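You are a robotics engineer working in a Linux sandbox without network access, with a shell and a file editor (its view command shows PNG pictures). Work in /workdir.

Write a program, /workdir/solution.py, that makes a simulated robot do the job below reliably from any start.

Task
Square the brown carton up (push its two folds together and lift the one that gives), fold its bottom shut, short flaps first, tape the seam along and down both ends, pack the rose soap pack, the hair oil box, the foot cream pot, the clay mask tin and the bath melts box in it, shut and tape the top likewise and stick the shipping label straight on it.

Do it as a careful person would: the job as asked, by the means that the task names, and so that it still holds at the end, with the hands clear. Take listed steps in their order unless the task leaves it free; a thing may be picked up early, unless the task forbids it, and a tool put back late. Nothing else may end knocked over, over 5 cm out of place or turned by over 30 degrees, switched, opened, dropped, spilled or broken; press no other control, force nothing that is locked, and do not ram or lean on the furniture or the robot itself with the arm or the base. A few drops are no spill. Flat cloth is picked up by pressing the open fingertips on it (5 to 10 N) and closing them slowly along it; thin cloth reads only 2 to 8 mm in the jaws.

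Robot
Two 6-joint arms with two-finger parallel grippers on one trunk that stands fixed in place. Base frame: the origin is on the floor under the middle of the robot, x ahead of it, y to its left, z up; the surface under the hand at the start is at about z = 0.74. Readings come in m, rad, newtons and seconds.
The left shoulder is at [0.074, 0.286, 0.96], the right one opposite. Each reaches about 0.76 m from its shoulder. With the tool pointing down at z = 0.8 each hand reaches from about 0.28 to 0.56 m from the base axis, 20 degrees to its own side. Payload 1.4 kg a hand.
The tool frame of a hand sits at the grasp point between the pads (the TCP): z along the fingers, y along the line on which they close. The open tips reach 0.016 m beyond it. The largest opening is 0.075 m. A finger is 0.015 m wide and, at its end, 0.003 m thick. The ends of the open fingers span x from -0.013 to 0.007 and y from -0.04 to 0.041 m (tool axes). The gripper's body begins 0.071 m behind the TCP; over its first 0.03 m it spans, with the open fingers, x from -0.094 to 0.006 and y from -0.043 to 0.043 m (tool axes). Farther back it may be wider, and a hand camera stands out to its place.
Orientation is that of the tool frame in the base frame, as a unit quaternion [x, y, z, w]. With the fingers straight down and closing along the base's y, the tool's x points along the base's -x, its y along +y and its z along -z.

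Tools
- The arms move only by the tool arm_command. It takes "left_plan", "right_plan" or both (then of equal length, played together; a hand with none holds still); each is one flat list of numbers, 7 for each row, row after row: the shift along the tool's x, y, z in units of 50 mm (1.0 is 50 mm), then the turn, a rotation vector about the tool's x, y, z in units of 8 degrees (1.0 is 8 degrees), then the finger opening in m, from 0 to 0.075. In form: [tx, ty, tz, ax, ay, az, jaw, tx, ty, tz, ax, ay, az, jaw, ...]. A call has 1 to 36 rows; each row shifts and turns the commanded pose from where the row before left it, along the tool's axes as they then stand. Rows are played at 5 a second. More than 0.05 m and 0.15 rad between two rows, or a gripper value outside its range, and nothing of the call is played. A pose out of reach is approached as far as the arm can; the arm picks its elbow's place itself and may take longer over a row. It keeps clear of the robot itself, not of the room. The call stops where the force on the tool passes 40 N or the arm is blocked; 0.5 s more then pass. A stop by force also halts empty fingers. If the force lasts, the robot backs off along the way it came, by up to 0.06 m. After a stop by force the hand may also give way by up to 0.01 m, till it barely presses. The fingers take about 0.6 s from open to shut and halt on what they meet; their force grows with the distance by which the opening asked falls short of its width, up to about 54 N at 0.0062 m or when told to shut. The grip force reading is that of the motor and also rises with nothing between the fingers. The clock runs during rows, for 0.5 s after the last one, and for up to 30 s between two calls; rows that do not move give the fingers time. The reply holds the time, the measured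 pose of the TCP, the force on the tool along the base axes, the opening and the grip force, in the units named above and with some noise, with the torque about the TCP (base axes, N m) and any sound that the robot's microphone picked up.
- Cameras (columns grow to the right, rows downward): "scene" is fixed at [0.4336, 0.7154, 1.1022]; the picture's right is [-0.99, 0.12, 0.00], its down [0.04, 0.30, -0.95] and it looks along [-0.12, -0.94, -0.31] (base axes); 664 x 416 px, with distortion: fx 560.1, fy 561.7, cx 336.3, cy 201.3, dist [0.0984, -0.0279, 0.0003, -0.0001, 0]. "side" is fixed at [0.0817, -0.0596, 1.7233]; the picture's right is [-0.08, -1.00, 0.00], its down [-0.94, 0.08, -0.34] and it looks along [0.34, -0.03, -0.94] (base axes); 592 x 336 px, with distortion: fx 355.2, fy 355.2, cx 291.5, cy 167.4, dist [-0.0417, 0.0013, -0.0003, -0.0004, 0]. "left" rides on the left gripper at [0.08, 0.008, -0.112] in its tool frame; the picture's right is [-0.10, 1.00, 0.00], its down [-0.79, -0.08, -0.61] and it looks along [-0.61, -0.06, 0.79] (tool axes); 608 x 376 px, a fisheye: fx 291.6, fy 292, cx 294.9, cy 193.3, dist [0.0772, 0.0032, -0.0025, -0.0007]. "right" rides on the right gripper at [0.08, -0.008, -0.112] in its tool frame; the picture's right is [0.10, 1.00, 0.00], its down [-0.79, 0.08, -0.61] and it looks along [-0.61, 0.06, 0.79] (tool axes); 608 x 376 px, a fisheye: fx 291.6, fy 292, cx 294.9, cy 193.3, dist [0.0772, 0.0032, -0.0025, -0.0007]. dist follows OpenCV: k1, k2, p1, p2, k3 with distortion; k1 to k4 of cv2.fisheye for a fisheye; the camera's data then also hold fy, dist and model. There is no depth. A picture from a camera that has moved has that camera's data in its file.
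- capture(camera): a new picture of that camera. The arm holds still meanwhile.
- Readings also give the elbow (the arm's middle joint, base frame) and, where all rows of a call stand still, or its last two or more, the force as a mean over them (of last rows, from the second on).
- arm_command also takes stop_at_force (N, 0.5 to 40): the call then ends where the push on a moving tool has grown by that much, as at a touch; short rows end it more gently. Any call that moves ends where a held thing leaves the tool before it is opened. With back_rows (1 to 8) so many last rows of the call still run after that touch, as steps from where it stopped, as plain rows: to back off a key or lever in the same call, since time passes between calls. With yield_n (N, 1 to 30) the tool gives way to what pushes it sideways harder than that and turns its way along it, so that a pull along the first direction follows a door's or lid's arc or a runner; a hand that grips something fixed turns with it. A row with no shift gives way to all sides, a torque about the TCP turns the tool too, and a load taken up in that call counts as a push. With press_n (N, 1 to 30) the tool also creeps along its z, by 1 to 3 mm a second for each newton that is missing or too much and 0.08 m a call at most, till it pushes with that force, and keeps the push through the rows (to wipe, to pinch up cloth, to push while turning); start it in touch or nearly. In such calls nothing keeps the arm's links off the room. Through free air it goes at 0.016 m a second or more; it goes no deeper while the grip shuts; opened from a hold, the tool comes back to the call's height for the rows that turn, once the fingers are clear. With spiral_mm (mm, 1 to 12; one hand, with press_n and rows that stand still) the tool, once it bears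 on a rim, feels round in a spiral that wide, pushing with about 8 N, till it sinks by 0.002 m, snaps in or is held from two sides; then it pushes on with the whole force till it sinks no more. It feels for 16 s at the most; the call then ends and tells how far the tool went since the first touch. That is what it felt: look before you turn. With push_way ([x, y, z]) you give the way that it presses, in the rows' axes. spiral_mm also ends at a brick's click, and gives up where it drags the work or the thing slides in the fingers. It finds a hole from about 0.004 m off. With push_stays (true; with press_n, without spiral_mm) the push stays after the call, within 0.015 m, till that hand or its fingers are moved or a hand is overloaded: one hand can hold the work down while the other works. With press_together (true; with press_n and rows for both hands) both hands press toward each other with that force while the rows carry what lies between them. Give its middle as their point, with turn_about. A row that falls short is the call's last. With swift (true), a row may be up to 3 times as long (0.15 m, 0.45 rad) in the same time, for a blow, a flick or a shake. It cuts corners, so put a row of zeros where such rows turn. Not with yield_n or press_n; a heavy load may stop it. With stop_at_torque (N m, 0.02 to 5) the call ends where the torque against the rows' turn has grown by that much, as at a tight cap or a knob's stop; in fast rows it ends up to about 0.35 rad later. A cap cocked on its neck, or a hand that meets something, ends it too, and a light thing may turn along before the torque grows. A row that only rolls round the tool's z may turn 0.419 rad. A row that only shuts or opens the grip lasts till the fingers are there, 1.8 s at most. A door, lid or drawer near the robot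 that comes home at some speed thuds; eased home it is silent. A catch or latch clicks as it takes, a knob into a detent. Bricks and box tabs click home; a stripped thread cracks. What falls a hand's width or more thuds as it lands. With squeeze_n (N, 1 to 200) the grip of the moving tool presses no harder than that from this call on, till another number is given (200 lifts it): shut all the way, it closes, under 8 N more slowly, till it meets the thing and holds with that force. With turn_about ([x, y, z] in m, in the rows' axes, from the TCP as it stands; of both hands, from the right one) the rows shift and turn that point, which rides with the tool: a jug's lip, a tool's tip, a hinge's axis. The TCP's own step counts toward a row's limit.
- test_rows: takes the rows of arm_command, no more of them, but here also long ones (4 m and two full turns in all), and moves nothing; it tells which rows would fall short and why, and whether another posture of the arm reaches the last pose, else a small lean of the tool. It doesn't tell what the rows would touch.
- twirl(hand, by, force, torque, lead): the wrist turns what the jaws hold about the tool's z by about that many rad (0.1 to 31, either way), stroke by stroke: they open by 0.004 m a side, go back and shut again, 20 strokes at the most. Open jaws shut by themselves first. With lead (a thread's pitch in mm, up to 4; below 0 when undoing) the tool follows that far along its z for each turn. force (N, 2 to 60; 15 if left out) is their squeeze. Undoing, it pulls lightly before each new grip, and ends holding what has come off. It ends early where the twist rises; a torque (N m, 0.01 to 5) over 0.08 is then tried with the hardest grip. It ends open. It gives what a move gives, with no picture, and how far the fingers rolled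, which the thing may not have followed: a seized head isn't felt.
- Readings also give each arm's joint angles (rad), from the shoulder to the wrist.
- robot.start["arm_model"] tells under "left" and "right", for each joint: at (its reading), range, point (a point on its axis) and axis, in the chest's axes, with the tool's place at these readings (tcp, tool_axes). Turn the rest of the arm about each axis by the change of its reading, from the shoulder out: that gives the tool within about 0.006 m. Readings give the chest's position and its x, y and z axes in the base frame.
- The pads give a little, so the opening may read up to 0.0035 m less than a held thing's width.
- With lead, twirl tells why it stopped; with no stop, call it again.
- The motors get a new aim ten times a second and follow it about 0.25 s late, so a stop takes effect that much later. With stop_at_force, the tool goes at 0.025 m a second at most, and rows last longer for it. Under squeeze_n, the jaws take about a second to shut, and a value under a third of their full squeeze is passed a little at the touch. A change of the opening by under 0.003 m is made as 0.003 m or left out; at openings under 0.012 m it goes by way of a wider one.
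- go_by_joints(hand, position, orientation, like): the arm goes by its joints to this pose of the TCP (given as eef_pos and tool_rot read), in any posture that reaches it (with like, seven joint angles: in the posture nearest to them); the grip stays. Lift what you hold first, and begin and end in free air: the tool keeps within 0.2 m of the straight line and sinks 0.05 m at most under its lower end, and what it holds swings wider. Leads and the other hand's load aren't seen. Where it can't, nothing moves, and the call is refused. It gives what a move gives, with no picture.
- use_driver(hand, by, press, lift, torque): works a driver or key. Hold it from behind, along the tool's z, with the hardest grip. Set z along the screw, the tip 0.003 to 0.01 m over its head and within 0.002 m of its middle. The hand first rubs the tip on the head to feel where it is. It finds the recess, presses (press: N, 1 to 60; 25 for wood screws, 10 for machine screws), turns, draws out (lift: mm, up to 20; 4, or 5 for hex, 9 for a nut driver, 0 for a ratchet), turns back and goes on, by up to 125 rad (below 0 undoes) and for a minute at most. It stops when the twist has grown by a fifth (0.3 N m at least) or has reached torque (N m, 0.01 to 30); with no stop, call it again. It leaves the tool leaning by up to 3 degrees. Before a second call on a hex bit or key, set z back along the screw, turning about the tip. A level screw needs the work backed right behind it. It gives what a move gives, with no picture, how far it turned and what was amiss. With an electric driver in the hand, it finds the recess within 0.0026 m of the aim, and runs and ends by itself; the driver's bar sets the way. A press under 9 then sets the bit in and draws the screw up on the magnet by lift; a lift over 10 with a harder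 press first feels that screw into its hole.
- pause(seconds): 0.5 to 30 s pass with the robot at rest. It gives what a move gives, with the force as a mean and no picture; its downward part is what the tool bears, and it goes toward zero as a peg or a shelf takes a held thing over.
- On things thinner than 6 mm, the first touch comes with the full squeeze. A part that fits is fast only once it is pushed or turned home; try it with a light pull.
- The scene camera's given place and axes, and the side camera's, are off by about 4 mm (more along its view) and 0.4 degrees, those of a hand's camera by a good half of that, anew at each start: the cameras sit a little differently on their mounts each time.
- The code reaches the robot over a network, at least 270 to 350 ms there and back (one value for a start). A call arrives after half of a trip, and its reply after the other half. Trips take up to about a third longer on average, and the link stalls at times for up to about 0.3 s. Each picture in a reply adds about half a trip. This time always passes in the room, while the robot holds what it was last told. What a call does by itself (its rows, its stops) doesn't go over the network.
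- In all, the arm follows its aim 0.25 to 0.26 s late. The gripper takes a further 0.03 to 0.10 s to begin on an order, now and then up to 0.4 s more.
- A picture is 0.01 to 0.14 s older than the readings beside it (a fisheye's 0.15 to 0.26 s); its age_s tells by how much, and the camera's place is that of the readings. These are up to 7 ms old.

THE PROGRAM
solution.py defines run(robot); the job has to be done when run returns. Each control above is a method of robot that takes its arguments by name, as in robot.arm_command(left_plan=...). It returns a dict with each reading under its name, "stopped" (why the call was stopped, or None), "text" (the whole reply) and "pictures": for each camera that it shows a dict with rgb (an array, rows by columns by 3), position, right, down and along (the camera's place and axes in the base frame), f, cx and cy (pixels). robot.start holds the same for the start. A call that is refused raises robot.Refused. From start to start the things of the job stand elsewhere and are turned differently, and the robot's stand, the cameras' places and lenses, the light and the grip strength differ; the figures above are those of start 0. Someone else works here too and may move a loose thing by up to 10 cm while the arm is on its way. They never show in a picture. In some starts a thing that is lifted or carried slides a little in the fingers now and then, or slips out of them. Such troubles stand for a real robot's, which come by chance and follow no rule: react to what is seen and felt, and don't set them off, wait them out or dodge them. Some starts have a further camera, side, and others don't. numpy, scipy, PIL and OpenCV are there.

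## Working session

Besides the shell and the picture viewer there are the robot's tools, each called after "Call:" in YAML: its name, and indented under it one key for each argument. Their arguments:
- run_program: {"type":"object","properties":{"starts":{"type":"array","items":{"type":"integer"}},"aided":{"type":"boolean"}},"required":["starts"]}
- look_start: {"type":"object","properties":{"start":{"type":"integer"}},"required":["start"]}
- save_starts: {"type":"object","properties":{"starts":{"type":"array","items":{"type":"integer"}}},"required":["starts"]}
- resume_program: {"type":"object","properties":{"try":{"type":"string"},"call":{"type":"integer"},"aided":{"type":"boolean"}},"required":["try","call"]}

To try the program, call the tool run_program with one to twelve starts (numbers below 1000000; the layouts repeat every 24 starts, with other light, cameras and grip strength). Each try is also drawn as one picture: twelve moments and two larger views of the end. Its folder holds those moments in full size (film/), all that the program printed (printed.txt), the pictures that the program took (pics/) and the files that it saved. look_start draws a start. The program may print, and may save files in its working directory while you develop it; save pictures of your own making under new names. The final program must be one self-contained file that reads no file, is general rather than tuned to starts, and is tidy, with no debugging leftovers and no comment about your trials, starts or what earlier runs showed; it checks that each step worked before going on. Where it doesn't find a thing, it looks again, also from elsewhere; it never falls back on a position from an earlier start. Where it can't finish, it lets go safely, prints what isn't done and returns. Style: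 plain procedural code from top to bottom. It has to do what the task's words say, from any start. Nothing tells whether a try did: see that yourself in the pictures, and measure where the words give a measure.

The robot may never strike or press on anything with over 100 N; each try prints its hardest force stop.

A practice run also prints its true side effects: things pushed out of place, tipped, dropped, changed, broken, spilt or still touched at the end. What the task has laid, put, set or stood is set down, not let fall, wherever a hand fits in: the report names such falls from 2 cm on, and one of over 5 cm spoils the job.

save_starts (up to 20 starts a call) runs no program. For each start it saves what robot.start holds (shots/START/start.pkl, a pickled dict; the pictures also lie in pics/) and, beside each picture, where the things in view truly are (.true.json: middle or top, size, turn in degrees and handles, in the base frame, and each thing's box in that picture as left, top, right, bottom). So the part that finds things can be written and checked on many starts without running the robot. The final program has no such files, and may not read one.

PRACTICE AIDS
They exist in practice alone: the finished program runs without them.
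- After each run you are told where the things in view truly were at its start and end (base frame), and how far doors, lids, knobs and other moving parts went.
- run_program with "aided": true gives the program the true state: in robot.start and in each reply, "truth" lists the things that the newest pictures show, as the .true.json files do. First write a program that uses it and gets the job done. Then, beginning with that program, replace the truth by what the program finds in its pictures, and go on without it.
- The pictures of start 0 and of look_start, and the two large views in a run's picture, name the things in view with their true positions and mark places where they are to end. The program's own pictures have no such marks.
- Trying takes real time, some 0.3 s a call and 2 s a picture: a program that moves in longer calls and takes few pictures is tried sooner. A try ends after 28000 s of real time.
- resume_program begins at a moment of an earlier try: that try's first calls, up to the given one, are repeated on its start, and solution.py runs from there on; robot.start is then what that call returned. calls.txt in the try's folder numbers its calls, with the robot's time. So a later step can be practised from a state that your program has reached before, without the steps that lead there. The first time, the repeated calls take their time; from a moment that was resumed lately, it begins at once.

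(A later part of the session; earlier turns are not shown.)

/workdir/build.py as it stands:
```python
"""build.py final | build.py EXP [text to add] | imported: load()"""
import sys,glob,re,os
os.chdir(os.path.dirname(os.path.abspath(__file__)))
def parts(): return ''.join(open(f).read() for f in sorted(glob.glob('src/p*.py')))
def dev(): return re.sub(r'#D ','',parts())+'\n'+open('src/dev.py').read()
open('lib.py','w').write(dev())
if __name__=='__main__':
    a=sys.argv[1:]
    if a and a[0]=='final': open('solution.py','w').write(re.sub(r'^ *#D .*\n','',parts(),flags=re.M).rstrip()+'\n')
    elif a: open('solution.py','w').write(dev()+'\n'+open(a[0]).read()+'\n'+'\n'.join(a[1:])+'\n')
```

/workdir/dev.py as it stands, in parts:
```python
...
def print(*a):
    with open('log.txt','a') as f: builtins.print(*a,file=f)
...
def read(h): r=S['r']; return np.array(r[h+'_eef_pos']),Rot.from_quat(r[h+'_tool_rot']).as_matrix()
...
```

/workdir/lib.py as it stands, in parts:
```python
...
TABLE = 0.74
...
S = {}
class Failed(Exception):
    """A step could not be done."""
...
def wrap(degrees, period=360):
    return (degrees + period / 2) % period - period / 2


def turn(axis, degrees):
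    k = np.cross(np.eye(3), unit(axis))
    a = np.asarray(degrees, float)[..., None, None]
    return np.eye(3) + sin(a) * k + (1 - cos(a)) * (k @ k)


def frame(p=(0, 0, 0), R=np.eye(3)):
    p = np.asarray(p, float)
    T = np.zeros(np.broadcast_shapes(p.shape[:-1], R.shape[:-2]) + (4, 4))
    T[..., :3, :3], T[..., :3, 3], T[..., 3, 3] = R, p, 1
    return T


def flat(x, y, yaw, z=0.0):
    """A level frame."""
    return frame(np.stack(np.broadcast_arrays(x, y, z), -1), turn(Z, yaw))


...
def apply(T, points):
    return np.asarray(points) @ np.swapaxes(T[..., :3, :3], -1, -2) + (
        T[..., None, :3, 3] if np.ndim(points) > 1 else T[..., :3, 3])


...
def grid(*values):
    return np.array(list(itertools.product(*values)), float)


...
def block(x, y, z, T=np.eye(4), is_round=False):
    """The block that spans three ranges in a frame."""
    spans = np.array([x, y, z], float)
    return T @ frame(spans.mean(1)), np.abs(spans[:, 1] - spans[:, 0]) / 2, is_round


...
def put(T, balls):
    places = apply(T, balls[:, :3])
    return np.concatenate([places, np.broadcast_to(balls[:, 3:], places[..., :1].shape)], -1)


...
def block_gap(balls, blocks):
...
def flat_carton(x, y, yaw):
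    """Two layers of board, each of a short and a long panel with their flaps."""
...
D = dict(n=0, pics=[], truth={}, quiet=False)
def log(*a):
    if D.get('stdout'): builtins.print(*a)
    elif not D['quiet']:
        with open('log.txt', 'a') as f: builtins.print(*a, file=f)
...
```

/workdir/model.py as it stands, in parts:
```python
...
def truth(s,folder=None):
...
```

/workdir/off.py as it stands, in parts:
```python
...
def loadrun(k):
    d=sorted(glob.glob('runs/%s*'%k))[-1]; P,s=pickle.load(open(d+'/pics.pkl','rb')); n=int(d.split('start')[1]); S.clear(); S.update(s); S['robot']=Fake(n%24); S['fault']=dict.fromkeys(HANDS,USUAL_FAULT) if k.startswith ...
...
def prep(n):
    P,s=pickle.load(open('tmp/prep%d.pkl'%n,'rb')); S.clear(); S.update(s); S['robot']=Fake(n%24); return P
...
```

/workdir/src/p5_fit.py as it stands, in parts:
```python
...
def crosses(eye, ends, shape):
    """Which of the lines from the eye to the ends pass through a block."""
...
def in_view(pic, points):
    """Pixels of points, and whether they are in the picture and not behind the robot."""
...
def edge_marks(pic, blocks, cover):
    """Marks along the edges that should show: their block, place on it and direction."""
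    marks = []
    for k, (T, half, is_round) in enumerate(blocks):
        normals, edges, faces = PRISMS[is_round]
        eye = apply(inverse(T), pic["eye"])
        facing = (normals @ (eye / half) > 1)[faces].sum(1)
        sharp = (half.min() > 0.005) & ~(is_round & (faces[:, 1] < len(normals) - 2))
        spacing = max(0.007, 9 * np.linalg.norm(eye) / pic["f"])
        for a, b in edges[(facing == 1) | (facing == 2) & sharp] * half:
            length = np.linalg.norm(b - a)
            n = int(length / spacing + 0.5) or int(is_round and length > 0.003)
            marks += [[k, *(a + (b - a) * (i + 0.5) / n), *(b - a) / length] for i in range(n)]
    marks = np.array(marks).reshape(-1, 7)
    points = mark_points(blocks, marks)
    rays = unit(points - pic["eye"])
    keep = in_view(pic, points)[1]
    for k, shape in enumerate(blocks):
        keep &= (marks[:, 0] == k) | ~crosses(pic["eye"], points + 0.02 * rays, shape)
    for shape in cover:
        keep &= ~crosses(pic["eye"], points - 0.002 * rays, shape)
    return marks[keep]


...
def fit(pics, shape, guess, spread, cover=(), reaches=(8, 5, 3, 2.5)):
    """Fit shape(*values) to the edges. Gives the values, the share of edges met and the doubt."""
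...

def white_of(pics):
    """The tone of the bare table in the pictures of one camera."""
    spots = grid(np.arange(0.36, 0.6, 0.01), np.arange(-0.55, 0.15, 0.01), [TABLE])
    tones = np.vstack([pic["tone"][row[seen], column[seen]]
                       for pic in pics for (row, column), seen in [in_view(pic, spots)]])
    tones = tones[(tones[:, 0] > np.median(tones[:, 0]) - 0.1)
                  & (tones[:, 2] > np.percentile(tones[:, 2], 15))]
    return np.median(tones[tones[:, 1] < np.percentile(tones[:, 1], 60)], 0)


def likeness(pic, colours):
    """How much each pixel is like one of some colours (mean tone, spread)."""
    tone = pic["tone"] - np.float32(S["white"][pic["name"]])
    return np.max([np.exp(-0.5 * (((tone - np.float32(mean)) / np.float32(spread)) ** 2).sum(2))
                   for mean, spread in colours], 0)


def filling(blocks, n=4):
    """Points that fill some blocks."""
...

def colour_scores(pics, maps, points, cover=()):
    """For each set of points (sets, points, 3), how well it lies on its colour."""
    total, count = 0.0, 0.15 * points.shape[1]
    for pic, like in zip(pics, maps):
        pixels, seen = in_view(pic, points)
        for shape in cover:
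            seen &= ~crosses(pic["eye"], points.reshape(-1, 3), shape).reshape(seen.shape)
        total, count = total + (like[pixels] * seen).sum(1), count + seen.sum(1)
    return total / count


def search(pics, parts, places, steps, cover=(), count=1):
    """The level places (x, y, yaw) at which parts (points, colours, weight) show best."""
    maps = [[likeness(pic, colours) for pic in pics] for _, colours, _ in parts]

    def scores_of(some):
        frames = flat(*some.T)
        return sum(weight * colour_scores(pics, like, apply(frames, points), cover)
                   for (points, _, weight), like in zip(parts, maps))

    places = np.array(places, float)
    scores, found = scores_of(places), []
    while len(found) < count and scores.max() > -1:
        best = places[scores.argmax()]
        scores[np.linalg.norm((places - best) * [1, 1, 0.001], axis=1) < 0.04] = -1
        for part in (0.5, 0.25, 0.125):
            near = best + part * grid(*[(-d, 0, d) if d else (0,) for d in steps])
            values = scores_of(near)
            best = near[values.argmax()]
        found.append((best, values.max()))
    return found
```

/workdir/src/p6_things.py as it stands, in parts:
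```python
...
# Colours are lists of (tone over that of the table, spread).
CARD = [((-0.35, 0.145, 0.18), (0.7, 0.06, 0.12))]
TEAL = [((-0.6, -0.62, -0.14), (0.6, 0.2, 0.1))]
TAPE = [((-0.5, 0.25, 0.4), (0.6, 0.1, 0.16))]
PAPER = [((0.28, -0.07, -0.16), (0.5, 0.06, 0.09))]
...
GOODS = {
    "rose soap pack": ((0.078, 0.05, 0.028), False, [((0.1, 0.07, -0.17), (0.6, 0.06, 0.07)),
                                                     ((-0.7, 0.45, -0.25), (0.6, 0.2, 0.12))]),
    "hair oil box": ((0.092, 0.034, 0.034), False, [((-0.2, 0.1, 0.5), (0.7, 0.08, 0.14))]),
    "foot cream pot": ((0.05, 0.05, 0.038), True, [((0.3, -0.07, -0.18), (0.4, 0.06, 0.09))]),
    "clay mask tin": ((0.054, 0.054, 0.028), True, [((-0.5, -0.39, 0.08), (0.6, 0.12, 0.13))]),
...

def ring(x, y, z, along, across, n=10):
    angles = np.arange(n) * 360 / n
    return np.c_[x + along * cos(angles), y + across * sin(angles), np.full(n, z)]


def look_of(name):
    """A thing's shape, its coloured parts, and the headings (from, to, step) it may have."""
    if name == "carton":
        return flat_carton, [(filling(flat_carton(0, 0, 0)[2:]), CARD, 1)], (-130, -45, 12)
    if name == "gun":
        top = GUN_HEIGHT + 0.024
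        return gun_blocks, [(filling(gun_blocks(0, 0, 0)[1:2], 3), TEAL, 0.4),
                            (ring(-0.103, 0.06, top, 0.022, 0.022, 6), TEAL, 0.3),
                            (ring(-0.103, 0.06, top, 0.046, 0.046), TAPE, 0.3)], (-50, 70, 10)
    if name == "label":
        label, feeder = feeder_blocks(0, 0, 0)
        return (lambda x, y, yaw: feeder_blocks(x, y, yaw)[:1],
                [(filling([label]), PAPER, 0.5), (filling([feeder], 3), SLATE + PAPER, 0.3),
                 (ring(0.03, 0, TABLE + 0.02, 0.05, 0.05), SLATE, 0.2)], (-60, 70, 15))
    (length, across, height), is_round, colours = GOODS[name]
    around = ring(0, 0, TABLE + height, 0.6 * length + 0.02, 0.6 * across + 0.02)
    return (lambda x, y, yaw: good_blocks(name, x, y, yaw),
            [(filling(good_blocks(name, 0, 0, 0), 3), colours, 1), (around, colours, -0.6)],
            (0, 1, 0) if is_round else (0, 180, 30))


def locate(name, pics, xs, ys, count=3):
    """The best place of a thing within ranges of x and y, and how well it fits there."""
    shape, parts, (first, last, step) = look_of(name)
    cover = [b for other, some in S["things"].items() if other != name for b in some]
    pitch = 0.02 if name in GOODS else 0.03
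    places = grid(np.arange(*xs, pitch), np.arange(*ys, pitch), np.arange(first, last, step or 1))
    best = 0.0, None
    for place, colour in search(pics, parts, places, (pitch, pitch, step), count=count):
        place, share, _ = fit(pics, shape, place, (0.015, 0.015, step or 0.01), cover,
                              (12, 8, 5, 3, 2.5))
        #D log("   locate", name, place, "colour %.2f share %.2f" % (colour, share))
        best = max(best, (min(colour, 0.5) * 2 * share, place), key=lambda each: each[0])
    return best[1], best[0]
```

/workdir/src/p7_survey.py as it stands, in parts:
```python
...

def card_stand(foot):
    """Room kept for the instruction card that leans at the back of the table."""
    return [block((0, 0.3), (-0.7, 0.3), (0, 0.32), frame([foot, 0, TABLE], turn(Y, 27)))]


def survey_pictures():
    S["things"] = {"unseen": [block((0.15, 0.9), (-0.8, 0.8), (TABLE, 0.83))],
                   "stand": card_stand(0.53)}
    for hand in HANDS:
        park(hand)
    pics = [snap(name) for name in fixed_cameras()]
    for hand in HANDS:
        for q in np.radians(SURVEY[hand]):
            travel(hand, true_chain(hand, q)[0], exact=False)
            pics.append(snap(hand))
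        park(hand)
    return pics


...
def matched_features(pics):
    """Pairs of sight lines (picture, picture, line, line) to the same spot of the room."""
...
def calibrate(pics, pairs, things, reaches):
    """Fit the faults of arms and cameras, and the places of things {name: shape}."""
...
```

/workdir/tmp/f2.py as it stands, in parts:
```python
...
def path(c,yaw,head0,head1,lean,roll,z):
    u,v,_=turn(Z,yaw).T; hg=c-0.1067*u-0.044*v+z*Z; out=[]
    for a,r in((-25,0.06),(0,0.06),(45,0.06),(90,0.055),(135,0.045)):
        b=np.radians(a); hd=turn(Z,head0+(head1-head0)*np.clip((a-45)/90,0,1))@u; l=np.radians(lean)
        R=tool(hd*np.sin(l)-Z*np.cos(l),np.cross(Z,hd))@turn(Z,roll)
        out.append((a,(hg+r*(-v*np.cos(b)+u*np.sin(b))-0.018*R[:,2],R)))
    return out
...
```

View /workdir/tmp/a.png

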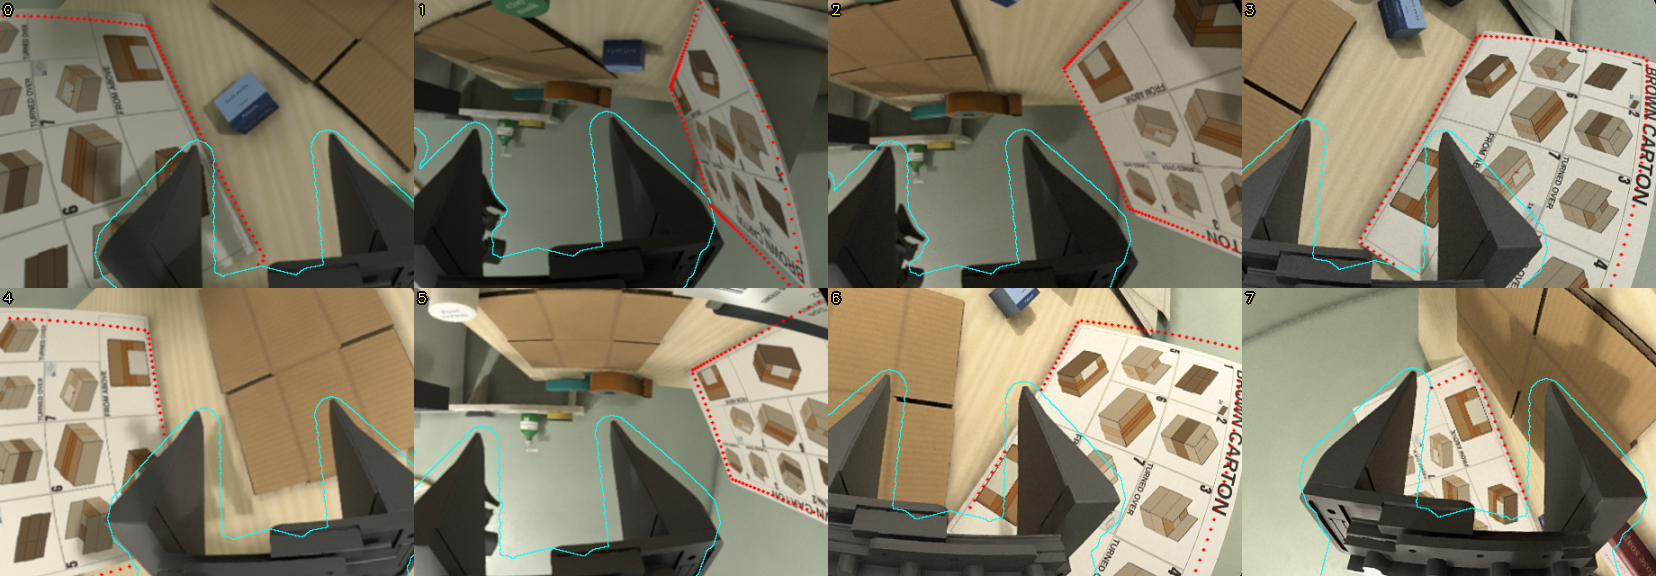

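```bash
cd /workdir && python3 - <<'E'
p='src/p5_fit.py'; s=open(p).read()
s=s.replace("""        return sum(weight * colour_scores(pics, like, apply(frames, points), cover)
                   for (points, _, weight), like in zip(parts, maps))
""","""        return np.prod([(colour_scores(pics, like, apply(frames, points)) + 0.01) ** weight
                        for (points, _, weight), like in zip(parts, maps)], 0)
""").replace("def search(pics, parts, places, steps, cover=(), count=1):","def search(pics, parts, places, steps, count=1):").replace("def colour_scores(pics, maps, points, cover=()):","def colour_scores(pics, maps, points):").replace("""        for shape in cover:
            seen &= ~crosses(pic["eye"], points.reshape(-1, 3), shape).reshape(seen.shape)
""","").replace("axis=1) < 0.04] = -1","axis=1) < 0.07] = -1")
open(p,'w').write(s)
p='src/p6_things.py'; s=open(p).read()
s=s.replace("TEAL = [","WOOD = [((-0.1, 0, 0.02), (0.45, 0.05, 0.08))]\nTEAL = [")
s=s.replace("""    around = ring(0, 0, TABLE + height, 0.6 * length + 0.02, 0.6 * across + 0.02)
""","""    around = ring(0, 0, TABLE, 0.6 * length + 0.025, 0.6 * across + 0.025)
""").replace("colours, 1), (around, colours, -0.6)]","colours, 0.65), (around, WOOD, 0.35)]")
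s=s.replace('''def ring(''','''def card_blocks(x, y, yaw):
    """The instruction card that leans at the back of the table."""
    return [block((0, 0.003), (-0.21, 0.21), (0, 0.3), flat(x, y, yaw, TABLE) @ frame(R=turn(Y, 27)))]


def ring(''').replace('''    if name == "gun":''','''    if name == "card":
        before = np.vstack([grid([-0.02], np.linspace(-0.2, 0.2, 7), [TABLE]),
                            grid([0, 0.03], [-0.24, 0.24], [TABLE])])
        return card_blocks, [(filling(card_blocks(0, 0, 0), 5), PAPER, 0.7),
                             (before, WOOD, 0.3)], (-30, 31, 10)
    if name == "gun":''').replace("(min(colour, 0.5) * 2 * share, place)","(min(colour, 0.4) * 2.5 * share, place)")
s+='''def table_edge(pics):
    """How far ahead the table begins."""
    xs = np.arange(0.1, 0.5, 0.004)
    lines = grid(xs, np.arange(-0.5, 0.15, 0.02), [TABLE]).reshape(len(xs), -1, 3)
    wood = colour_scores(pics, [likeness(pic, WOOD) for pic in pics], lines)
    return xs[np.argmax(wood[4:] - wood[:-4] + 0.5 * wood[4:] - xs[:-4] - wood[:-4]) + 2]


'''
open(p,'w').write(s)
E
python3 build.py; cat > tmp/g.py <<'E'
import sys; sys.path.insert(0,'/workdir')
from off import *
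for n in map(int,sys.argv[1:]):
    pics=prep(n); T=model.truth(n); D['stdout']=0; D['quiet']=1; t=time.time(); e=table_edge(pics); print(n,'edge %.3f'%e,end='')
    for name in ['card','label','gun',*GOODS]:
        pl,sc=locate(name,pics,*({'gun':((0.4,0.85),(-0.8,-0.2)),'card':((0.5,0.9),(-0.45,0.15))}.get(name,((e,e+0.5),(-0.35,0.45))))); S['places'][name]=pl; S['things'][name]=(feeder_blocks if name=='label' else look_of(name)[0])(*pl)
        g=T.get(name,T['shipping label']); print('   %s %.2f'%(name[:5],sc),((pl[:2]-g['centre'][:2])*1000).round(0) if name not in('gun','card') else pl,wrap(pl[2]-g['yaw'],90).round(0),end='')
    print(round(time.time()-t))
E
python3 tmp/g.py 0 3 6 > tmp/o1 & python3 tmp/g.py 17 20 23; wait; cat tmp/o1
```

```text
17 edge 0.144   card 0.65 [ 0.57  -0.372 -3.066] 13.0   label 0.67 [-1. -1.] 0.0   gun 0.62 [ 0.489 -0.662  9.326] 25.0   rose  0.66 [-1. -1.] 0.0   hair  0.54 [-3.  1.] -1.0   foot  0.64 [-3. -1.] 4.0   clay  0.63 [-1. -1.] -1.0   bath  0.39 [ 2. -4.] -18.015
20 edge 0.120   card 0.24 [ 0.598 -0.116 18.138] 16.0   label 0.55 [-2.  2.] 1.0   gun 0.66 [ 0.633 -0.526  0.318] -2.0   rose  0.36 [-1.  1.] 1.0   hair  0.30 [0. 3.] 0.0   foot  0.20 [ 287. -286.] 29.0   clay  0.30 [-2.  1.] 9.0   bath  0.41 [-2.  0.] -2.015
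23 edge 0.292   card 0.70 [  0.802  -0.206 -16.674] -26.0   label 0.74 [1. 1.] 0.0   gun 0.69 [ 0.689 -0.605 17.052] 8.0   rose  0.72 [ 0. -0.] -1.0   hair  0.77 [0. 2.] 0.0   foot  0.63 [-1.  1.] -34.0   clay  0.57 [1. 1.] 23.0   bath  0.70 [2. 1.] 0.013
0 edge 0.196   card 0.42 [ 0.665 -0.217  9.34 ] 6.0   label 0.63 [1. 1.] -1.0   gun 0.61 [ 0.552 -0.528 18.671] 16.0   rose  0.73 [1. 2.] 1.0   hair  0.59 [2. 1.] -0.0   foot  0.70 [0. 1.] -25.0   clay  0.50 [ 1. -0.] -36.0   bath  0.57 [ 1. -1.] -1.014
3 edge 0.200   card 0.63 [ 0.669 -0.05  -8.344] -20.0   label 0.79 [-1.  3.] 0.0   gun 0.71 [ 0.557 -0.452 16.257] 4.0   rose  0.76 [-1.  4.] 0.0   hair  0.74 [1. 4.] -0.0   foot  0.37 [ 326. -291.] 3.0   clay  0.61 [1. 1.] -37.0   bath  0.67 [1. 2.] 2.014
6 edge 0.340   card 0.70 [ 0.777 -0.219  0.099] 0.0   label 0.75 [0. 1.] 0.0   gun 0.72 [ 0.706 -0.549 10.932] 11.0   rose  0.39 [ 3. 18.] 1.0   hair  0.66 [0. 2.] -1.0   foot  0.74 [0. 1.] 7.0   clay  0.60 [1. 2.] -20.0   bath  0.75 [-0.  2.] 1.013
```

```bash
cd /workdir && python3 - <<'E'
p='src/p6_things.py'; s=open(p).read()
s=s.replace('''    best = 0.0, None
''','''    middle = np.mean([T[:3, 3] for T, _, _ in shape(0, 0, 0)], 0)
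    taken = block_gap(put(flat(*places.T), np.array([[*middle, 0.015]])), cover) < 0
    places, best = places[~taken], (0.0, None)
''').replace('''def card_blocks(x, y, yaw):
    """The instruction card that leans at the back of the table."""
    return [block((0, 0.003), (-0.21, 0.21), (0, 0.3), flat(x, y, yaw, TABLE) @ frame(R=turn(Y, 27)))]
''','''def card_blocks(x, y, yaw, depth=0.003):
    """The instruction card that leans at the back of the table."""
    T = flat(x, y, yaw, TABLE) @ frame(R=turn(Y, 27))
    return [block((0, depth), (-0.21, 0.21), (0, 0.3), T), block((0.01, 0.3), (-0.21, 0.21), (0, 0.03), flat(x, y, yaw, TABLE))][:1 + (depth > 0.01)]
''')
s=s.replace('''def card_blocks(x, y, yaw, depth=0.003):
    """The instruction card that leans at the back of the table."""
    T = flat(x, y, yaw, TABLE) @ frame(R=turn(Y, 27))
    return [block((0, depth), (-0.21, 0.21), (0, 0.3), T), block((0.01, 0.3), (-0.21, 0.21), (0, 0.03), flat(x, y, yaw, TABLE))][:1 + (depth > 0.01)]
''','''def card_blocks(x, y, yaw):
    """The instruction card that leans at the back of the table, and the room behind it."""
    T = flat(x, y, yaw, TABLE)
    return [block((0, 0.003), (-0.21, 0.21), (0, 0.3), T @ frame(R=turn(Y, 27))),
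            block((0.03, 0.3), (-0.21, 0.21), (0, 0.04), T)]
''').replace('''        return card_blocks, [(filling(card_blocks(0, 0, 0), 5), PAPER, 0.7),
                             (before, WOOD, 0.3)], (-30, 31, 10)''','''        return (lambda x, y, yaw: card_blocks(x, y, yaw)[:1],
                [(filling(card_blocks(0, 0, 0)[:1], 5), PAPER, 0.7), (before, WOOD, 0.3)],
                (-30, 31, 10))''')
s+='''def remember(name, place):
    whole = {"label": feeder_blocks, "card": card_blocks}.get(name, look_of(name)[0])
    S["places"][name], S["things"][name] = place, whole(*place)


'''
open(p,'w').write(s)
p='src/p5_fit.py'; s=open(p).read()
a=s.index("def white_of"); b=s.index("def likeness")
s=s[:a]+'''def balance(pics, spots):
    """Take each camera's white from spots that mostly show the bare table."""
    for name in {pic["name"] for pic in pics}:
        tones = np.vstack([pic["tone"][row[seen], column[seen]] for pic in pics
                           for (row, column), seen in [in_view(pic, spots)] if pic["name"] == name])
        tones = tones[(tones[:, 0] > np.median(tones[:, 0]) - 0.1)
                      & (tones[:, 2] > np.percentile(tones[:, 2], 15))]
        S["white"][name] = np.median(tones[tones[:, 1] < np.percentile(tones[:, 1], 70)], 0)


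'''+s[b:]; open(p,'w').write(s)
p='src/p7_survey.py'; s=open(p).read()
a=s.index("def card_stand"); b=s.index("def survey_pictures")
s=s[:a]+s[b:]
s=s.replace('''                   "stand": card_stand(0.53)}''','''                   "card": card_blocks(0.53, -0.4, 0) + card_blocks(0.53, 0, 0)}''')
s+='''def survey(pics):
    """Calibrate arms and cameras on the room, and find all things of the job."""
    S["things"] = {}
    pairs = matched_features(pics)
    calibrate(pics, pairs, {}, (50, 25, 12, 6, 4))
    balance(pics, grid(np.arange(0.36, 0.6, 0.01), np.arange(-0.55, 0.15, 0.01), [TABLE]))
    place, quality = locate("carton", pics, (0.22, 0.65), (-0.42, 0.1), 2)
    if quality < 0.15:
        raise Failed("the flat carton is not seen")
    S["places"]["carton"] = place
    calibrate(pics, pairs, {"carton": flat_carton}, (16, 10, 6, 4, 3))
    remember("carton", S["places"]["carton"])
    around = np.vstack([grid(np.arange(-0.13, 0.28, 0.01), [-0.15, -0.135, 0.135, 0.15], [TABLE]),
                        grid([-0.135, -0.12], np.arange(-0.12, 0.12, 0.01), [TABLE])])
    balance(pics, apply(flat(*S["places"]["carton"]), around))
    S["edge"] = edge = table_edge(pics)
    for name in ("card", "label", "gun", *GOODS):
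        xs, ys = {"card": ((edge + 0.25, edge + 0.6), (-0.5, 0.15)),
                  "gun": ((edge + 0.2, edge + 0.55), (-0.8, -0.2))}.get(
                      name, ((edge, edge + 0.5), (-0.35, 0.45)))
        place, quality = locate(name, pics, xs, ys)
        #D log("found", name, place, "%.2f" % quality)
        if quality > 0.15:
            remember(name, place)


'''
open(p,'w').write(s)
E
python3 build.py; cat > tmp/g.py <<'E'
import sys; sys.path.insert(0,'/workdir')
from off import *
for k in sys.argv[1:]:
    pics,n=loadrun(k); T=model.truth(n%24); D['stdout']=0; D['quiet']=1; t=time.time(); import lib; Q={}
    lib.log=lambda *a: Q.__setitem__(a[1],a[3]) if a[0]=='found' else 0
    survey(pics); print(n,'edge %.3f'%S['edge'],end='')
    for name,pl in S['places'].items():
        g=T.get(name,T['brown carton' if name=='carton' else 'shipping label']); print(' | %s %s'%(name[:4],Q.get(name,'')),*(((pl[:2]-g['centre'][:2])*1000).round(0).astype(int) if name not in('gun','card') else pl[:2].round(2)),int(wrap(pl[2]-g['yaw'],90)) if name[:4] not in('foot','clay') else '',end='')
    print('',round(time.time()-t))
    pickle.dump((pics,{k:v for k,v in S.items() if k!='robot'}),open('tmp/prep%d.pkl'%n,'wb'))
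E
python3 tmp/g.py 045_start{0,3,6} > tmp/o1 & python3 tmp/g.py 045_start{17,20,23}; wait; cat tmp/o1
```

```text
17 edge 0.144 | cart  0 -4 0 | card 0.64 0.57 -0.37 12 | labe 0.67 -1 -1 0 | gun 0.61 0.49 -0.66 25 | rose 0.66 -1 -1 0 | hair 0.48 -3 1 0 | foot 0.65 -3 -1  | clay 0.63 -1 -1  | bath 0.39 2 -4 -18 23
0 edge 0.196 | cart  1 -1 0 | card 0.44 0.66 -0.22 6 | labe 0.63 1 1 -1 | gun 0.60 0.55 -0.53 15 | rose 0.73 1 2 0 | hair 0.60 2 1 0 | foot 0.70 0 1  | clay 0.50 1 0  | bath 0.57 1 -1 -1 21
3 edge 0.200 | cart  0 1 0 | card 0.62 0.67 -0.05 -20 | labe 0.79 -1 3 0 | gun 0.71 0.56 -0.45 4 | rose 0.57 -5 5 12 | hair 0.78 1 3 0 | foot 0.79 0 3  | clay 0.60 1 1  | bath 0.67 1 2 1 26
6 edge 0.344 | cart  0 0 0 | card 0.70 0.78 -0.22 0 | labe 0.75 0 1 0 | gun 0.72 0.71 -0.55 10 | rose 0.36 10 3 24 | hair 0.72 0 2 -1 | foot 0.74 0 1  | clay 0.59 1 2  | bath 0.75 0 2 0 19Traceback (most recent call last):
  File "/workdir/tmp/g.py", line 6, in <module>
    survey(pics); print(n,'edge %.3f'%S['edge'],end='')
    ~~~~~~^^^^^^
  File "/workdir/lib.py", line 1085, in survey
    raise Failed("the flat carton is not seen")
lib.Failed: the flat carton is not seen
```

```bash
cd /workdir && cat > tmp/g2.py <<'E'
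import sys; sys.path.insert(0,'/workdir')
from off import *
for n in (0,3,6,17,20,23):
    pics=prep(n); pl=S['places']['carton']; F=flat(*pl)
    around = apply(F,np.vstack([grid(np.arange(-0.13, 0.28, 0.01), [-0.15, -0.135, 0.135, 0.15], [TABLE]),grid([-0.135, -0.12], np.arange(-0.12, 0.12, 0.01), [TABLE])]))
    balance(pics, grid(np.arange(0.36, 0.6, 0.01), np.arange(-0.55, 0.15, 0.01), [TABLE])); w0=dict(S['white']); balance(pics,around)
    print(n,end=' ')
    for name in w0:
        t=np.vstack([p['tone'][r[s],cc[s]] for p in pics if p['name']==name for (r,cc),s in [in_view(p,filling(flat_carton(*pl)[2:],6))]])
        print(name[0],(w0[name]-S['white'][name]).round(2),(np.median(t,0)-S['white'][name]).round(2),end='')
    print()
    if n==20: D['stdout']=1; S['things']={}; S['white']=w0; locate('carton',pics,(0.22,0.65),(-0.42,0.1),2)
E
python3 tmp/g2.py
```

```text
0 s [-0.01  0.    0.01] [-0.42  0.12  0.15]s [-0.11  0.    0.02] [-0.43  0.12  0.15]r [-0.19  0.01  0.04] [-0.48  0.12  0.15]l [-0.18  0.    0.04] [-0.43  0.12  0.14]
3 s [-0.1   0.    0.03] [-0.35  0.12  0.15]s [-0.18  0.    0.02] [-0.34  0.11  0.13]r [-0.27  0.01  0.04] [-0.4   0.12  0.14]l [-0.19  0.    0.03] [-0.36  0.12  0.13]
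6 s [-0.16  0.    0.01] [-0.46  0.11  0.15]s [-0.33  0.01  0.05] [-0.49  0.12  0.17]r [-0.28  0.01  0.04] [-0.46  0.11  0.15]l [-0.27  0.01  0.04] [-0.46  0.11  0.15]
17 l [ 0.08 -0.01 -0.02] [-0.36  0.11  0.14]r [ 0.   -0.01 -0.01] [-0.39  0.11  0.15]s [ 0.09 -0.01 -0.01] [-0.41  0.11  0.15]s [ 0.17 -0.01 -0.02] [-0.31  0.11  0.15]
20 l [-0.12  0.1   0.09] [-0.21  0.11  0.11]r [-0.06  0.1   0.09] [-0.22  0.11  0.11]s [-0.02  0.08  0.07] [-0.12  0.08  0.09]s [-0.04  0.02  0.01] [-0.21  0.1   0.13]
   locate carton [  0.486  -0.404 -49.221] colour 0.12 share 0.07
   locate carton [  0.583  -0.41  -58.074] colour 0.12 share 0.15
23 l [-0.22  0.01  0.03] [-0.48  0.12  0.14]r [-0.14  0.01  0.02] [-0.52  0.12  0.15]s [-0.18  0.01  0.02] [-0.46  0.12  0.15]s [-0.03 -0.   -0.  ] [-0.46  0.12  0.14]
```

```bash
cd /workdir && python3 - <<'E'
p='src/p5_fit.py'; s=open(p).read()
a=s.index("def balance"); b=s.index("def likeness")
s=s[:a]+'''def balance(pics):
    """Take each camera's white from the bare table, which is less red than the carton on it."""
    spots = grid(np.arange(0.3, 0.64, 0.01), np.arange(-0.6, 0.15, 0.01), [TABLE])
    for name in {pic["name"] for pic in pics}:
        tones = np.vstack([pic["tone"][row[seen], column[seen]] for pic in pics
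                           for (row, column), seen in [in_view(pic, spots)] if pic["name"] == name])
        reds = np.arange(-0.3, 0.5, 0.005)[:, None]
        wood, carton = (np.abs(tones[:, 1] - reds - more) < 0.025 for more in (0, 0.115))
        tones = tones[wood[np.argmax(wood.sum(1) * carton.sum(1))]]
        S["white"][name] = np.median(tones[tones[:, 0] > np.percentile(tones[:, 0], 40)], 0)


'''+s[b:]; open(p,'w').write(s)
p='src/p7_survey.py'; s=open(p).read()
s=s.replace("balance(pics, grid(np.arange(0.36, 0.6, 0.01), np.arange(-0.55, 0.15, 0.01), [TABLE]))","balance(pics)")
a=s.index("    around = np.vstack"); b=s.index('    S["edge"]'); s=s[:a]+s[b:]; open(p,'w').write(s)
p='src/p6_things.py'; s=open(p).read()
a=s.index("    for place, colour in search"); b=s.index("def table_edge")
s=s[:a]+'''    starts = search(pics, parts, places, (pitch, pitch, step), count)
    if last == 180:
        starts += [(starts[0][0] + [0, 0, more], starts[0][1]) for more in (-22, 22, 90)]
    for place, colour in starts:
        place, share, _ = fit(pics, shape, place, (0.015, 0.015, step or 0.01), cover,
                              (12, 8, 5, 3, 2.5))
        best = max(best, (min(colour, 0.4) * 2.5 * share, place), key=lambda each: each[0])
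    return best[1], best[0]


'''+s[b:]; s=s.replace("CARD = [((-0.35, 0.145, 0.18), (0.7, 0.06, 0.12))]","CARD = [((-0.4, 0.125, 0.155), (0.7, 0.055, 0.11))]"); open(p,'w').write(s)
E
python3 build.py; python3 tmp/g.py 045_start{0,3,6} > tmp/o1 & python3 tmp/g.py 045_start{17,20,23}; wait; cat tmp/o1
```

```text
17 edge 0.144 | cart  0 -4 0 | card 0.64 0.57 -0.37 12 | labe 0.67 -1 -1 0 | gun 0.61 0.49 -0.66 25 | rose 0.66 -1 -1 0 | hair 0.53 -3 1 0 | foot 0.64 -3 -1  | clay 0.63 -1 -1  | bath 0.71 -1 0 0 35
20 edge 0.292 | cart  -1 -2 0 | card 0.67 0.71 -0.1 -14 | labe 0.70 -3 1 0 | gun 0.68 0.63 -0.53 -1 | rose 0.65 0 1 0 | hair 0.55 0 2 0 | foot 0.31 391 -283  | clay 0.63 -2 -1  | bath 0.65 0 0 -2 28
23 edge 0.292 | cart  -1 0 0 | card 0.71 0.8 -0.21 -25 | labe 0.74 1 1 0 | gun 0.69 0.69 -0.6 8 | rose 0.72 0 0 0 | hair 0.79 0 2 0 | foot 0.63 -1 1  | clay 0.57 0 1  | bath 0.70 2 1 0 30
0 edge 0.196 | cart  1 -1 0 | card 0.43 0.66 -0.22 6 | labe 0.63 1 1 -1 | gun 0.61 0.55 -0.53 15 | rose 0.72 1 2 0 | hair 0.60 2 1 0 | foot 0.69 0 1  | clay 0.51 1 0  | bath 0.58 2 -1 -1 32
3 edge 0.200 | cart  0 1 0 | card 0.63 0.67 -0.05 -20 | labe 0.79 -1 3 0 | gun 0.71 0.56 -0.45 4 | rose 0.76 -1 4 0 | hair 0.77 1 4 0 | foot 0.79 0 3  | clay 0.61 1 1  | bath 0.67 1 2 1 27
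6 edge 0.344 | cart  0 0 0 | card 0.70 0.78 -0.22 0 | labe 0.75 0 1 0 | gun 0.72 0.71 -0.55 10 | rose 0.76 -1 2 0 | hair 0.73 0 2 -1 | foot 0.75 0 1  | clay 0.59 1 2  | bath 0.75 0 2 0 32
```

```bash
cd /workdir && ls runs/020*/ exp | head -60; d=$(ls -d runs/020*|head -1); n=$(grep -n "^def run" $d/solution.py | tail -1 | cut -d: -f1); tail -n +$((n-25)) $d/solution.py; cat $d/printed.txt | cut -c1-220 | head -70
```

```text
exp:
survey.py

runs/020_start3/:
calls.pkl
calls.txt
film
film.png
log.txt
pics
pics.pkl
printed.txt
solution.pytail: invalid number of lines: ‘+-22’
```

```bash
cd /workdir && for r in 017 020 021 022; do d=$(ls -d runs/$r*|head -1); echo "#### $d"; cat $d/solution.py | cut -c1-260 | tail -32; grep -v "^   *walls" $d/log.txt | cut -c1-170 | head -34; done 2>&1 | head -150
```

```text
#### runs/017_start3
import sys; sys.path.insert(0,'/workdir')
from dev import *
def run(robot):
    init(robot); X=0.365
    RL=tool([0.3,-0.6,-1],[-1,0,0]); RR=tool([0.45,0.2,-1],[-1,0,0])
    tl=A([X,0.018,0.742]); tr=A([X-0.01,-0.375,0.742])
    jgo('left',tip(tl+0.14*Z,RL),jaw=0); jgo('right',tip(tr+0.12*Z,RR),jaw=0)
    go(left=tip(tl+0.015*Z,RL),right=tip(tr+0.015*Z,RR)); show()
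    move(left=tip(tl-0.004*Z,RL),right=tip(tr-0.004*Z,RR),step=0.005); show('touch'); cap('right')
    move(left=tip([X,0.004,0.739],RL),right=tip([X-0.01,-0.362,0.740],RR),step=0.005,keep=True); show('in'); look()
    def C(th,below,pre):
        t=np.radians(th); return tip([X-0.01,-0.212-0.15*np.cos(t)+pre-0.1*below,0.749+0.15*np.sin(t)-below],RR)
    for th,below,pre in((2,0.012,0.010),(6,0.012,0.018),(10,0.012,0.026),(16,0.012,0.026),(25,0.014,0.018),(40,0.022,0.008),(60,0.03,0.003),(80,0.03,0.0),(95,0.03,0)):
        move(right=C(th,below,pre),step=0.01,keep=True); show('th %d'%th); look()
    cap('scene')
    rel('right',A([0,-0.09,0]),step=0.01); rel('right',A([0,-0.03,0.05])); show(); look()
[8]  t=14 | l 363 26 770 F 1 -1 0 w0.0 | r 352 -379 772 F -2 1 1 w0.0
[9] touch t=16 | l 358 27 755 F -3 6 12 w0.0 | r 347 -376 757 F -6 -3 30 w0.0
[11] in t=18 | l 356 23 755 F -5 20 26 w0.0 | r 347 -373 757 F -9 -8 30 w0.0
   carton [0.375, -0.105, 0.742] -90.0 0 bB=0 lB=0 rB=0 lT=0 bW=178 lW=2 rW=2
[13] th 2 t=19 | l 356 23 755 F -2 19 26 w0.0 | r 348 -372 758 F -8 -9 28 w0.0
   carton [0.375, -0.105, 0.742] -90.0 0 bB=0 lB=0 rB=0 lT=0 bW=178 lW=2 rW=2
[15] th 6 t=21 | l 356 23 755 F -2 21 28 w0.0 | r 351 -350 764 F 3 -2 0 w0.0
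   carton [0.377, -0.095, 0.742] -90.0 0 bB=0 lB=0 rB=0 lT=0 bW=178 lW=2 rW=2
[17] th 10 t=23 | l 356 23 755 F -2 20 28 w0.0 | r 354 -345 776 F 1 -3 -2 w0.0
   carton [0.378, -0.092, 0.744] -90.0 1 bB=0 lB=0 rB=0 lT=0 bW=178 lW=2 rW=2
[19] th 16 t=25 | l 356 23 755 F -2 21 28 w0.0 | r 354 -344 792 F 1 -3 -2 w0.0
   carton [0.378, -0.091, 0.749] -90.0 4 bB=0 lB=0 rB=0 lT=0 bW=178 lW=2 rW=2
[21] th 25 t=26 | l 356 23 755 F -2 21 28 w0.0 | r 353 -342 811 F 1 -2 -2 w0.0
   carton [0.378, -0.091, 0.754] -90.0 7 bB=0 lB=0 rB=0 lT=0 bW=178 lW=2 rW=2
[23] th 40 t=28 | l 356 23 755 F -3 22 28 w0.0 | r 356 -337 836 F 0 -4 -1 w0.0
   carton [0.378, -0.09, 0.762] -90.0 11 bB=0 fB=0 lB=0 rB=0 lT=0 bW=178 lW=2 rW=2
[25] th 60 t=31 | l 356 23 755 F -2 20 26 w0.0 | r 357 -311 862 F -1 -4 -1 w0.0
   carton [0.379, -0.092, 0.742] -90.0 0 bB=0 fB=0 lB=0 rB=0 lT=0 bW=138 lW=41 rW=41
[27] th 80 t=33 | l 356 23 755 F -2 19 26 w0.0 | r 357 -281 882 F -3 -15 16 w0.0
   carton [0.38, -0.092, 0.742] -89.0 0 bB=0 fB=0 lB=0 rB=0 lT=0 bW=126 lW=53 rW=53
[29] th 95 t=35 | l 356 24 755 F -2 19 26 w0.0 | r 356 -263 887 F -8 -21 30 w0.0
   carton [0.38, -0.092, 0.742] -89.0 0 bB=0 fB=0 lB=0 rB=0 lT=0 bW=119 lW=60 rW=60
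[33]  t=40 | l 356 23 755 F -2 20 27 w0.0 | r 354 -327 901 F 0 1 -1 w0.0
   carton [0.38, -0.092, 0.742] -89.0 0 bB=0 fB=0 lB=0 rB=0 lT=0 bW=160 lW=19 rW=19
#### runs/020_start3
    def at(h,c,R,y,F=None):
        T=(c-R@[0.007,y,0.016],R); return T if F is None else loaded(h,T,c,F[0]*u+F[1]*Z)
    RL=lean(-30,15); RR=lean(28,22); w=0.012
    Lf=lambda s,z,F=None:at('left',P(s,z),RL,-0.003,F); Rt=lambda s,z,F=None:at('right',P(s,z),RR,w/2+0.003,F)
    def N(th,F): t=np.radians(th); return Rt(0.105+0.15*np.cos(t),0.7437+0.15*np.sin(t),F)
    def K(th,d,lam=None,F=None,shift=0):
        t=np.radians(th); cs,cz=0.105+0.15*np.cos(t),0.7437+0.15*np.sin(t); z=cz+0.004-d
        lam=np.degrees(np.arcsin(d/0.075)) if lam is None else lam
        if th>90-lam: s=cs+(z-cz)/np.tan(t)+0.004/np.sin(t)
        else: s=cs+0.004*np.sin(t)-(cz-0.004*np.cos(t)-z)*np.tan(np.radians(lam))
        return at('right',P(s+shift,z),lean(lam,22),-0.0375,F)
    jgo('left',Lf(-0.114,0.88),jaw=0); jgo('right',Rt(0.262,0.86),jaw=w)
    go(left=Lf(-0.114,0.753),right=Rt(0.262,0.759)); show()
    move(left=Lf(-0.109,0.743,(0,-5)),right=Rt(0.262,0.7485,(0,-3)),step=0.005,keep=True); show('down'); cap('right'); cap('left')
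    print(pose('left')[0]-Lf(-0.109,0.743)[0],pose('right')[0]-Rt(0.262,0.7485)[0])
    move(left=Lf(-0.107,0.743,(5,-6)),right=N(2,(-6,-3)),step=0.005,keep=True); show('in'); look()
    for th,F in((2,12),(6,12),(12,10),(20,7),(30,5),(45,4),(60,4)):
        move(left=Lf(-0.107,0.743,(F*0.8,-6)),right=N(th,(-F,-2)),step=0.01,keep=True); show('th %d'%th); look(); print(pose('right')[0]-N(th,None)[0])
    cap('right')
    move(right=[N(45,None),N(30,None),Rt(0.27,0.82)],step=0.015); show('back'); look()
    go(right=K(20,0.016,25,None,0.02)+(0.075,)); cap('right')
    for th,d,lam,F in((20,0.016,25,2),(30,0.016,25,3),(45,0.018,22,3),(60,0.02,19,3)):
        move(right=K(th,d,lam,(-F,0)),step=0.01,keep=True); show('th %d'%th); look()
    for th in(75,90):
        move(right=K(th,0.02,None,(-4,-3 if th<80 else -8)),step=0.01,keep=True); show('th %d'%th); look()
    cap('scene'); rel('left',A([-0.02,0.06,0.06])); rel('left',A([-0.03,0.1,0.1]))
    for th,d,sh,F in((105,0.02,0,(-2,-8)),(120,0.018,0,(-1,-6)),(135,0.014,0.04,(0,-3)),(150,0.011,0.09,(0,-3)),(163,0.007,0.125,(0,-3))):
        move(right=K(th,d,None,F,sh),step=0.01,keep=True); show('th %d'%th); look()
    cap('scene')
    for th,d,sh in((150,0.011,0.09),(135,0.014,0.04),(120,0.014,0.02),(100,0.014,0.02)):
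        move(right=K(th,d,None,None,sh),step=0.01,keep=True); show('th %d'%th); look()
    rel('right',A([0,-0.03,0.05])); show(); look(); S['r']=robot.pause(seconds=10); S['n']+=1; look(); cap('scene')
[8]  t=15 | l 352 21 767 F 0 -1 2 w0.0 | r 352 -383 771 F 0 0 2 w12.2
[9] down t=16 | l 346 22 755 F -5 13 22 w0.0 | r 351 -383 761 F -1 0 8 w12.2
[-0.006  0.007 -0.002] [ 0.001 -0.     0.001]
[12] in t=19 | l 346 20 755 F -1 19 26 w0.0 | r 350 -379 761 F -4 -13 17 w12.5
   carton [0.375, -0.105, 0.742] -90.0 0 fB=0 lB=0 rB=0 lT=0 bW=178 lW=2 rW=2
   STOPPED stopped in row 2 (right hand): the force on the tool passed its limit at 40 N (the reading
[14] th 2 t=21 | l 348 15 757 F 2 -2 -1 w0.0 | r 351 -380 762 F -2 -1 3 w12.5
   carton [0.375, -0.107, 0.742] -90.0 0 fB=0 lB=0 rB=0 lT=0 bW=178 lW=2 rW=2
[ 0.    -0.004  0.001]
[16] th 6 t=24 | l 348 11 757 F -2 5 1 w0.0 | r 340 -357 771 F 0 -6 -2 w12.8
   carton [0.374, -0.105, 0.742] -90.0 0 bB=0 fB=0 lB=0 rB=0 bW=178 lW=2 rW=2
[-0.011  0.019  0.001]
[18] th 12 t=25 | l 348 12 757 F -1 4 4 w0.0 | r 343 -356 787 F 1 -4 -2 w12.5
   carton [0.375, -0.104, 0.747] -90.0 3 bB=0 fB=0 lB=0 rB=0 bW=178 lW=2 rW=2
[-0.008  0.016  0.001]
[20] th 20 t=27 | l 348 13 757 F 0 0 4 w0.0 | r 348 -355 805 F 0 -2 -2 w12.5
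   carton [0.376, -0.104, 0.752] -89.0 6 bB=0 fB=0 lB=0 rB=0 bW=178 lW=2 rW=2
[-0.003  0.012 -0.001]
[22] th 30 t=29 | l 348 14 756 F -1 2 7 w0.0 | r 350 -351 827 F 1 -4 -2 w12.5
   carton [0.377, -0.103, 0.758] -88.0 9 bB=0 fB=0 lB=0 rB=0 bW=178 lW=2 rW=2
[-0.     0.005 -0.002]
[24] th 45 t=31 | l 348 14 756 F 1 1 7 w0.0 | r 357 -341 855 F 0 -7 -1 w12.8
   carton [0.38, -0.1, 0.766] -87.0 14 bB=0 fB=0 lB=0 rB=0 lT=0 bW=178 lW=2 rW=2
[ 0.006 -0.009 -0.006]
[26] th 60 t=33 | l 348 14 756 F 0 -1 5 w0.0 | r 353 -305 880 F 2 -4 0 w12.5
   carton [0.378, -0.104, 0.742] -88.0 0 bB=0 fB=0 lB=0 rB=0 lT=0 bW=130 lW=49 rW=49
[ 0.002 -0.004 -0.005]
[29] back t=37 | l 348 14 756 F 0 2 6 w0.0 | r 341 -376 831 F -2 2 1 w12.2
   carton [0.374, -0.105, 0.742] -90.0 0 fB=0 lB=0 rB=0 lT=0 bW=163 lW=16 rW=16
[34] th 20 t=42 | l 348 14 756 F 0 0 6 w0.0 | r 348 -322 815 F 2 -3 -1 w75.1
   carton [0.375, -0.105, 0.742] -90.0 0 bB=0 fB=0 lB=0 rB=0 rT=0 bW=163 lW=16 rW=16
[36] th 30 t=44 | l 348 14 756 F 0 0 6 w0.0 | r 353 -311 839 F 0 -4 -1 w75.1
   carton [0.376, -0.104, 0.742] -89.0 0 bB=0 fB=0 lB=0 rB=0 rT=0 bW=152 lW=27 rW=27
[38] th 45 t=46 | l 348 14 756 F -1 0 5 w0.0 | r 353 -286 865 F 0 -3 -2 w75.1
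#### runs/021_start3
import sys; sys.path.insert(0,'/workdir')
from steps import *
def run(robot):
    init(robot,n=72); c=A([0.382,-0.129,0.8185]); yaw=-88
    a,b=lathe(c,yaw,0,-45,30,0,0.03,0.03)
    jgo('left',(a[0]+0.06*Z,a[1]),jaw=0.075); jgo('right',(b[0]+0.12*Z,b[1]),jaw=0.0)
    go(*lathe(c,yaw,0,-45,30,0,0.012,0.012)); show(); cap('left'); cap('right'); cap('scene')
    both([lathe(c,yaw,0,-45,30,0),lathe(c,yaw,0,-45,30,8)],step=0.008,keep=True); show('squeeze'); look()
    for rho,lam in((0,30),(20,25),(45,15),(70,15),(90,15)):
        c[2]=high(rho)+0.02; both([lathe(c,yaw,rho,-45,lam,8)],step=0.02,keep=True); show('rho %d'%rho); look(); cap('scene')
    c[2]=high(90); both([lathe(c,yaw,90,-45,15,8)],step=0.01,keep=True); show('down'); look()
    both([lathe(c,yaw,90,-45,15,0),lathe(c,yaw,90,-45,15,0,0.03,0.03)],step=0.01,keep=True); show('off'); look(); cap('scene')
[80]  t=108 | l 378 8 821 F 0 0 2 w75.1 | r 390 -264 827 F 2 -2 -2 w0.0
[84] squeeze t=111 | l 381 -8 825 F -1 6 0 w75.1 | r 386 -249 827 F 2 -7 -1 w0.0
   carton [0.38, -0.133, 0.742] -86.0 0 bB=0 lB=0 rB=0 bT=0 lT=0 rT=0 bW=91 lW=88 rW=88
[86] rho 0 t=112 | l 383 -10 847 F 0 4 -3 w75.1 | r 390 -250 847 F 1 -6 -3 w0.0
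   carton [0.38, -0.133, 0.752] -85.0 6 bB=0 lB=0 rB=0 bT=0 lT=0 rT=0 bW=97 lW=82 rW=82
[89] rho 20 t=115 | l 381 -13 890 F 1 -2 -2 w75.1 | r 382 -244 886 F 0 -1 -2 w0.0
   carton [0.374, -0.123, 0.769] -85.0 15 bB=0 lB=0 rB=0 bT=0 lT=0 rT=0 bW=111 lW=68 rW=68
[92] rho 45 t=118 | l 383 -8 905 F -3 3 1 w75.1 | r 381 -240 913 F 0 -2 -2 w0.0
   carton [0.369, -0.118, 0.767] -84.0 14 bB=0 lB=0 rB=0 bT=0 lT=0 rT=0 bW=108 lW=71 rW=71
[95] rho 70 t=120 | l 389 -12 917 F -1 0 5 w75.1 | r 380 -239 915 F 0 0 -2 w0.0
   carton [0.364, -0.117, 0.742] -87.0 0 bB=0 lB=0 rB=0 bT=2 lT=0 rT=0 bW=93 lW=86 rW=86
[98] rho 90 t=123 | l 394 -14 912 F 1 -1 18 w74.5 | r 380 -232 910 F -1 -1 9 w0.0
   carton [0.364, -0.117, 0.742] -87.0 0 bB=0 lB=0 rB=0 bT=13 lT=0 rT=0 bW=96 lW=83 rW=83
[101] down t=126 | l 395 -16 903 F 0 2 24 w73.9 | r 385 -225 907 F 0 -6 20 w0.0
   carton [0.364, -0.117, 0.743] -87.0 1 bB=0 lB=0 rB=0 bT=19 lT=0 rT=0 bW=97 lW=82 rW=82
[103] off t=128 | l 401 16 900 F 7 -1 27 w74.2 | r 389 -278 877 F -2 1 1 w0.0
   carton [0.366, -0.118, 0.745] -86.0 4 bB=0 lB=0 rB=0 bT=5 lT=-5 rT=0 bW=90 lW=89 rW=89
#### runs/022_start3
import sys; sys.path.insert(0,'/workdir')
from steps import *
def run(robot):
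    init(robot,n=72); c=A([0.382,-0.129,0.8185]); yaw=-88; F=18
    a,b=lathe(c,yaw,0,-45,30,0,0.03,0.03)
    jgo('left',(a[0]+0.06*Z,a[1]),jaw=0.075); jgo('right',(b[0]+0.12*Z,b[1]),jaw=0.0)
    go(*lathe(c,yaw,0,-45,30,0,0.012,0.012)); show()
    both([lathe(c,yaw,0,-45,30,0,-0.004,-0.004)],step=0.008,keep=True); show('touch'); look()
    both([lathe(c,yaw,0,-45,30,F,-0.004,-0.004)],step=0.005,keep=True); show('squeeze'); look()
    for rho,lam in((0,30),(20,25),(45,15),(70,15),(90,15)):
        c[2]=high(rho)+0.02; both([lathe(c,yaw,rho,-45,lam,F,-0.004,-0.004)],step=0.02,keep=True); show('rho %d'%rho); T=look(); cap('scene')
```

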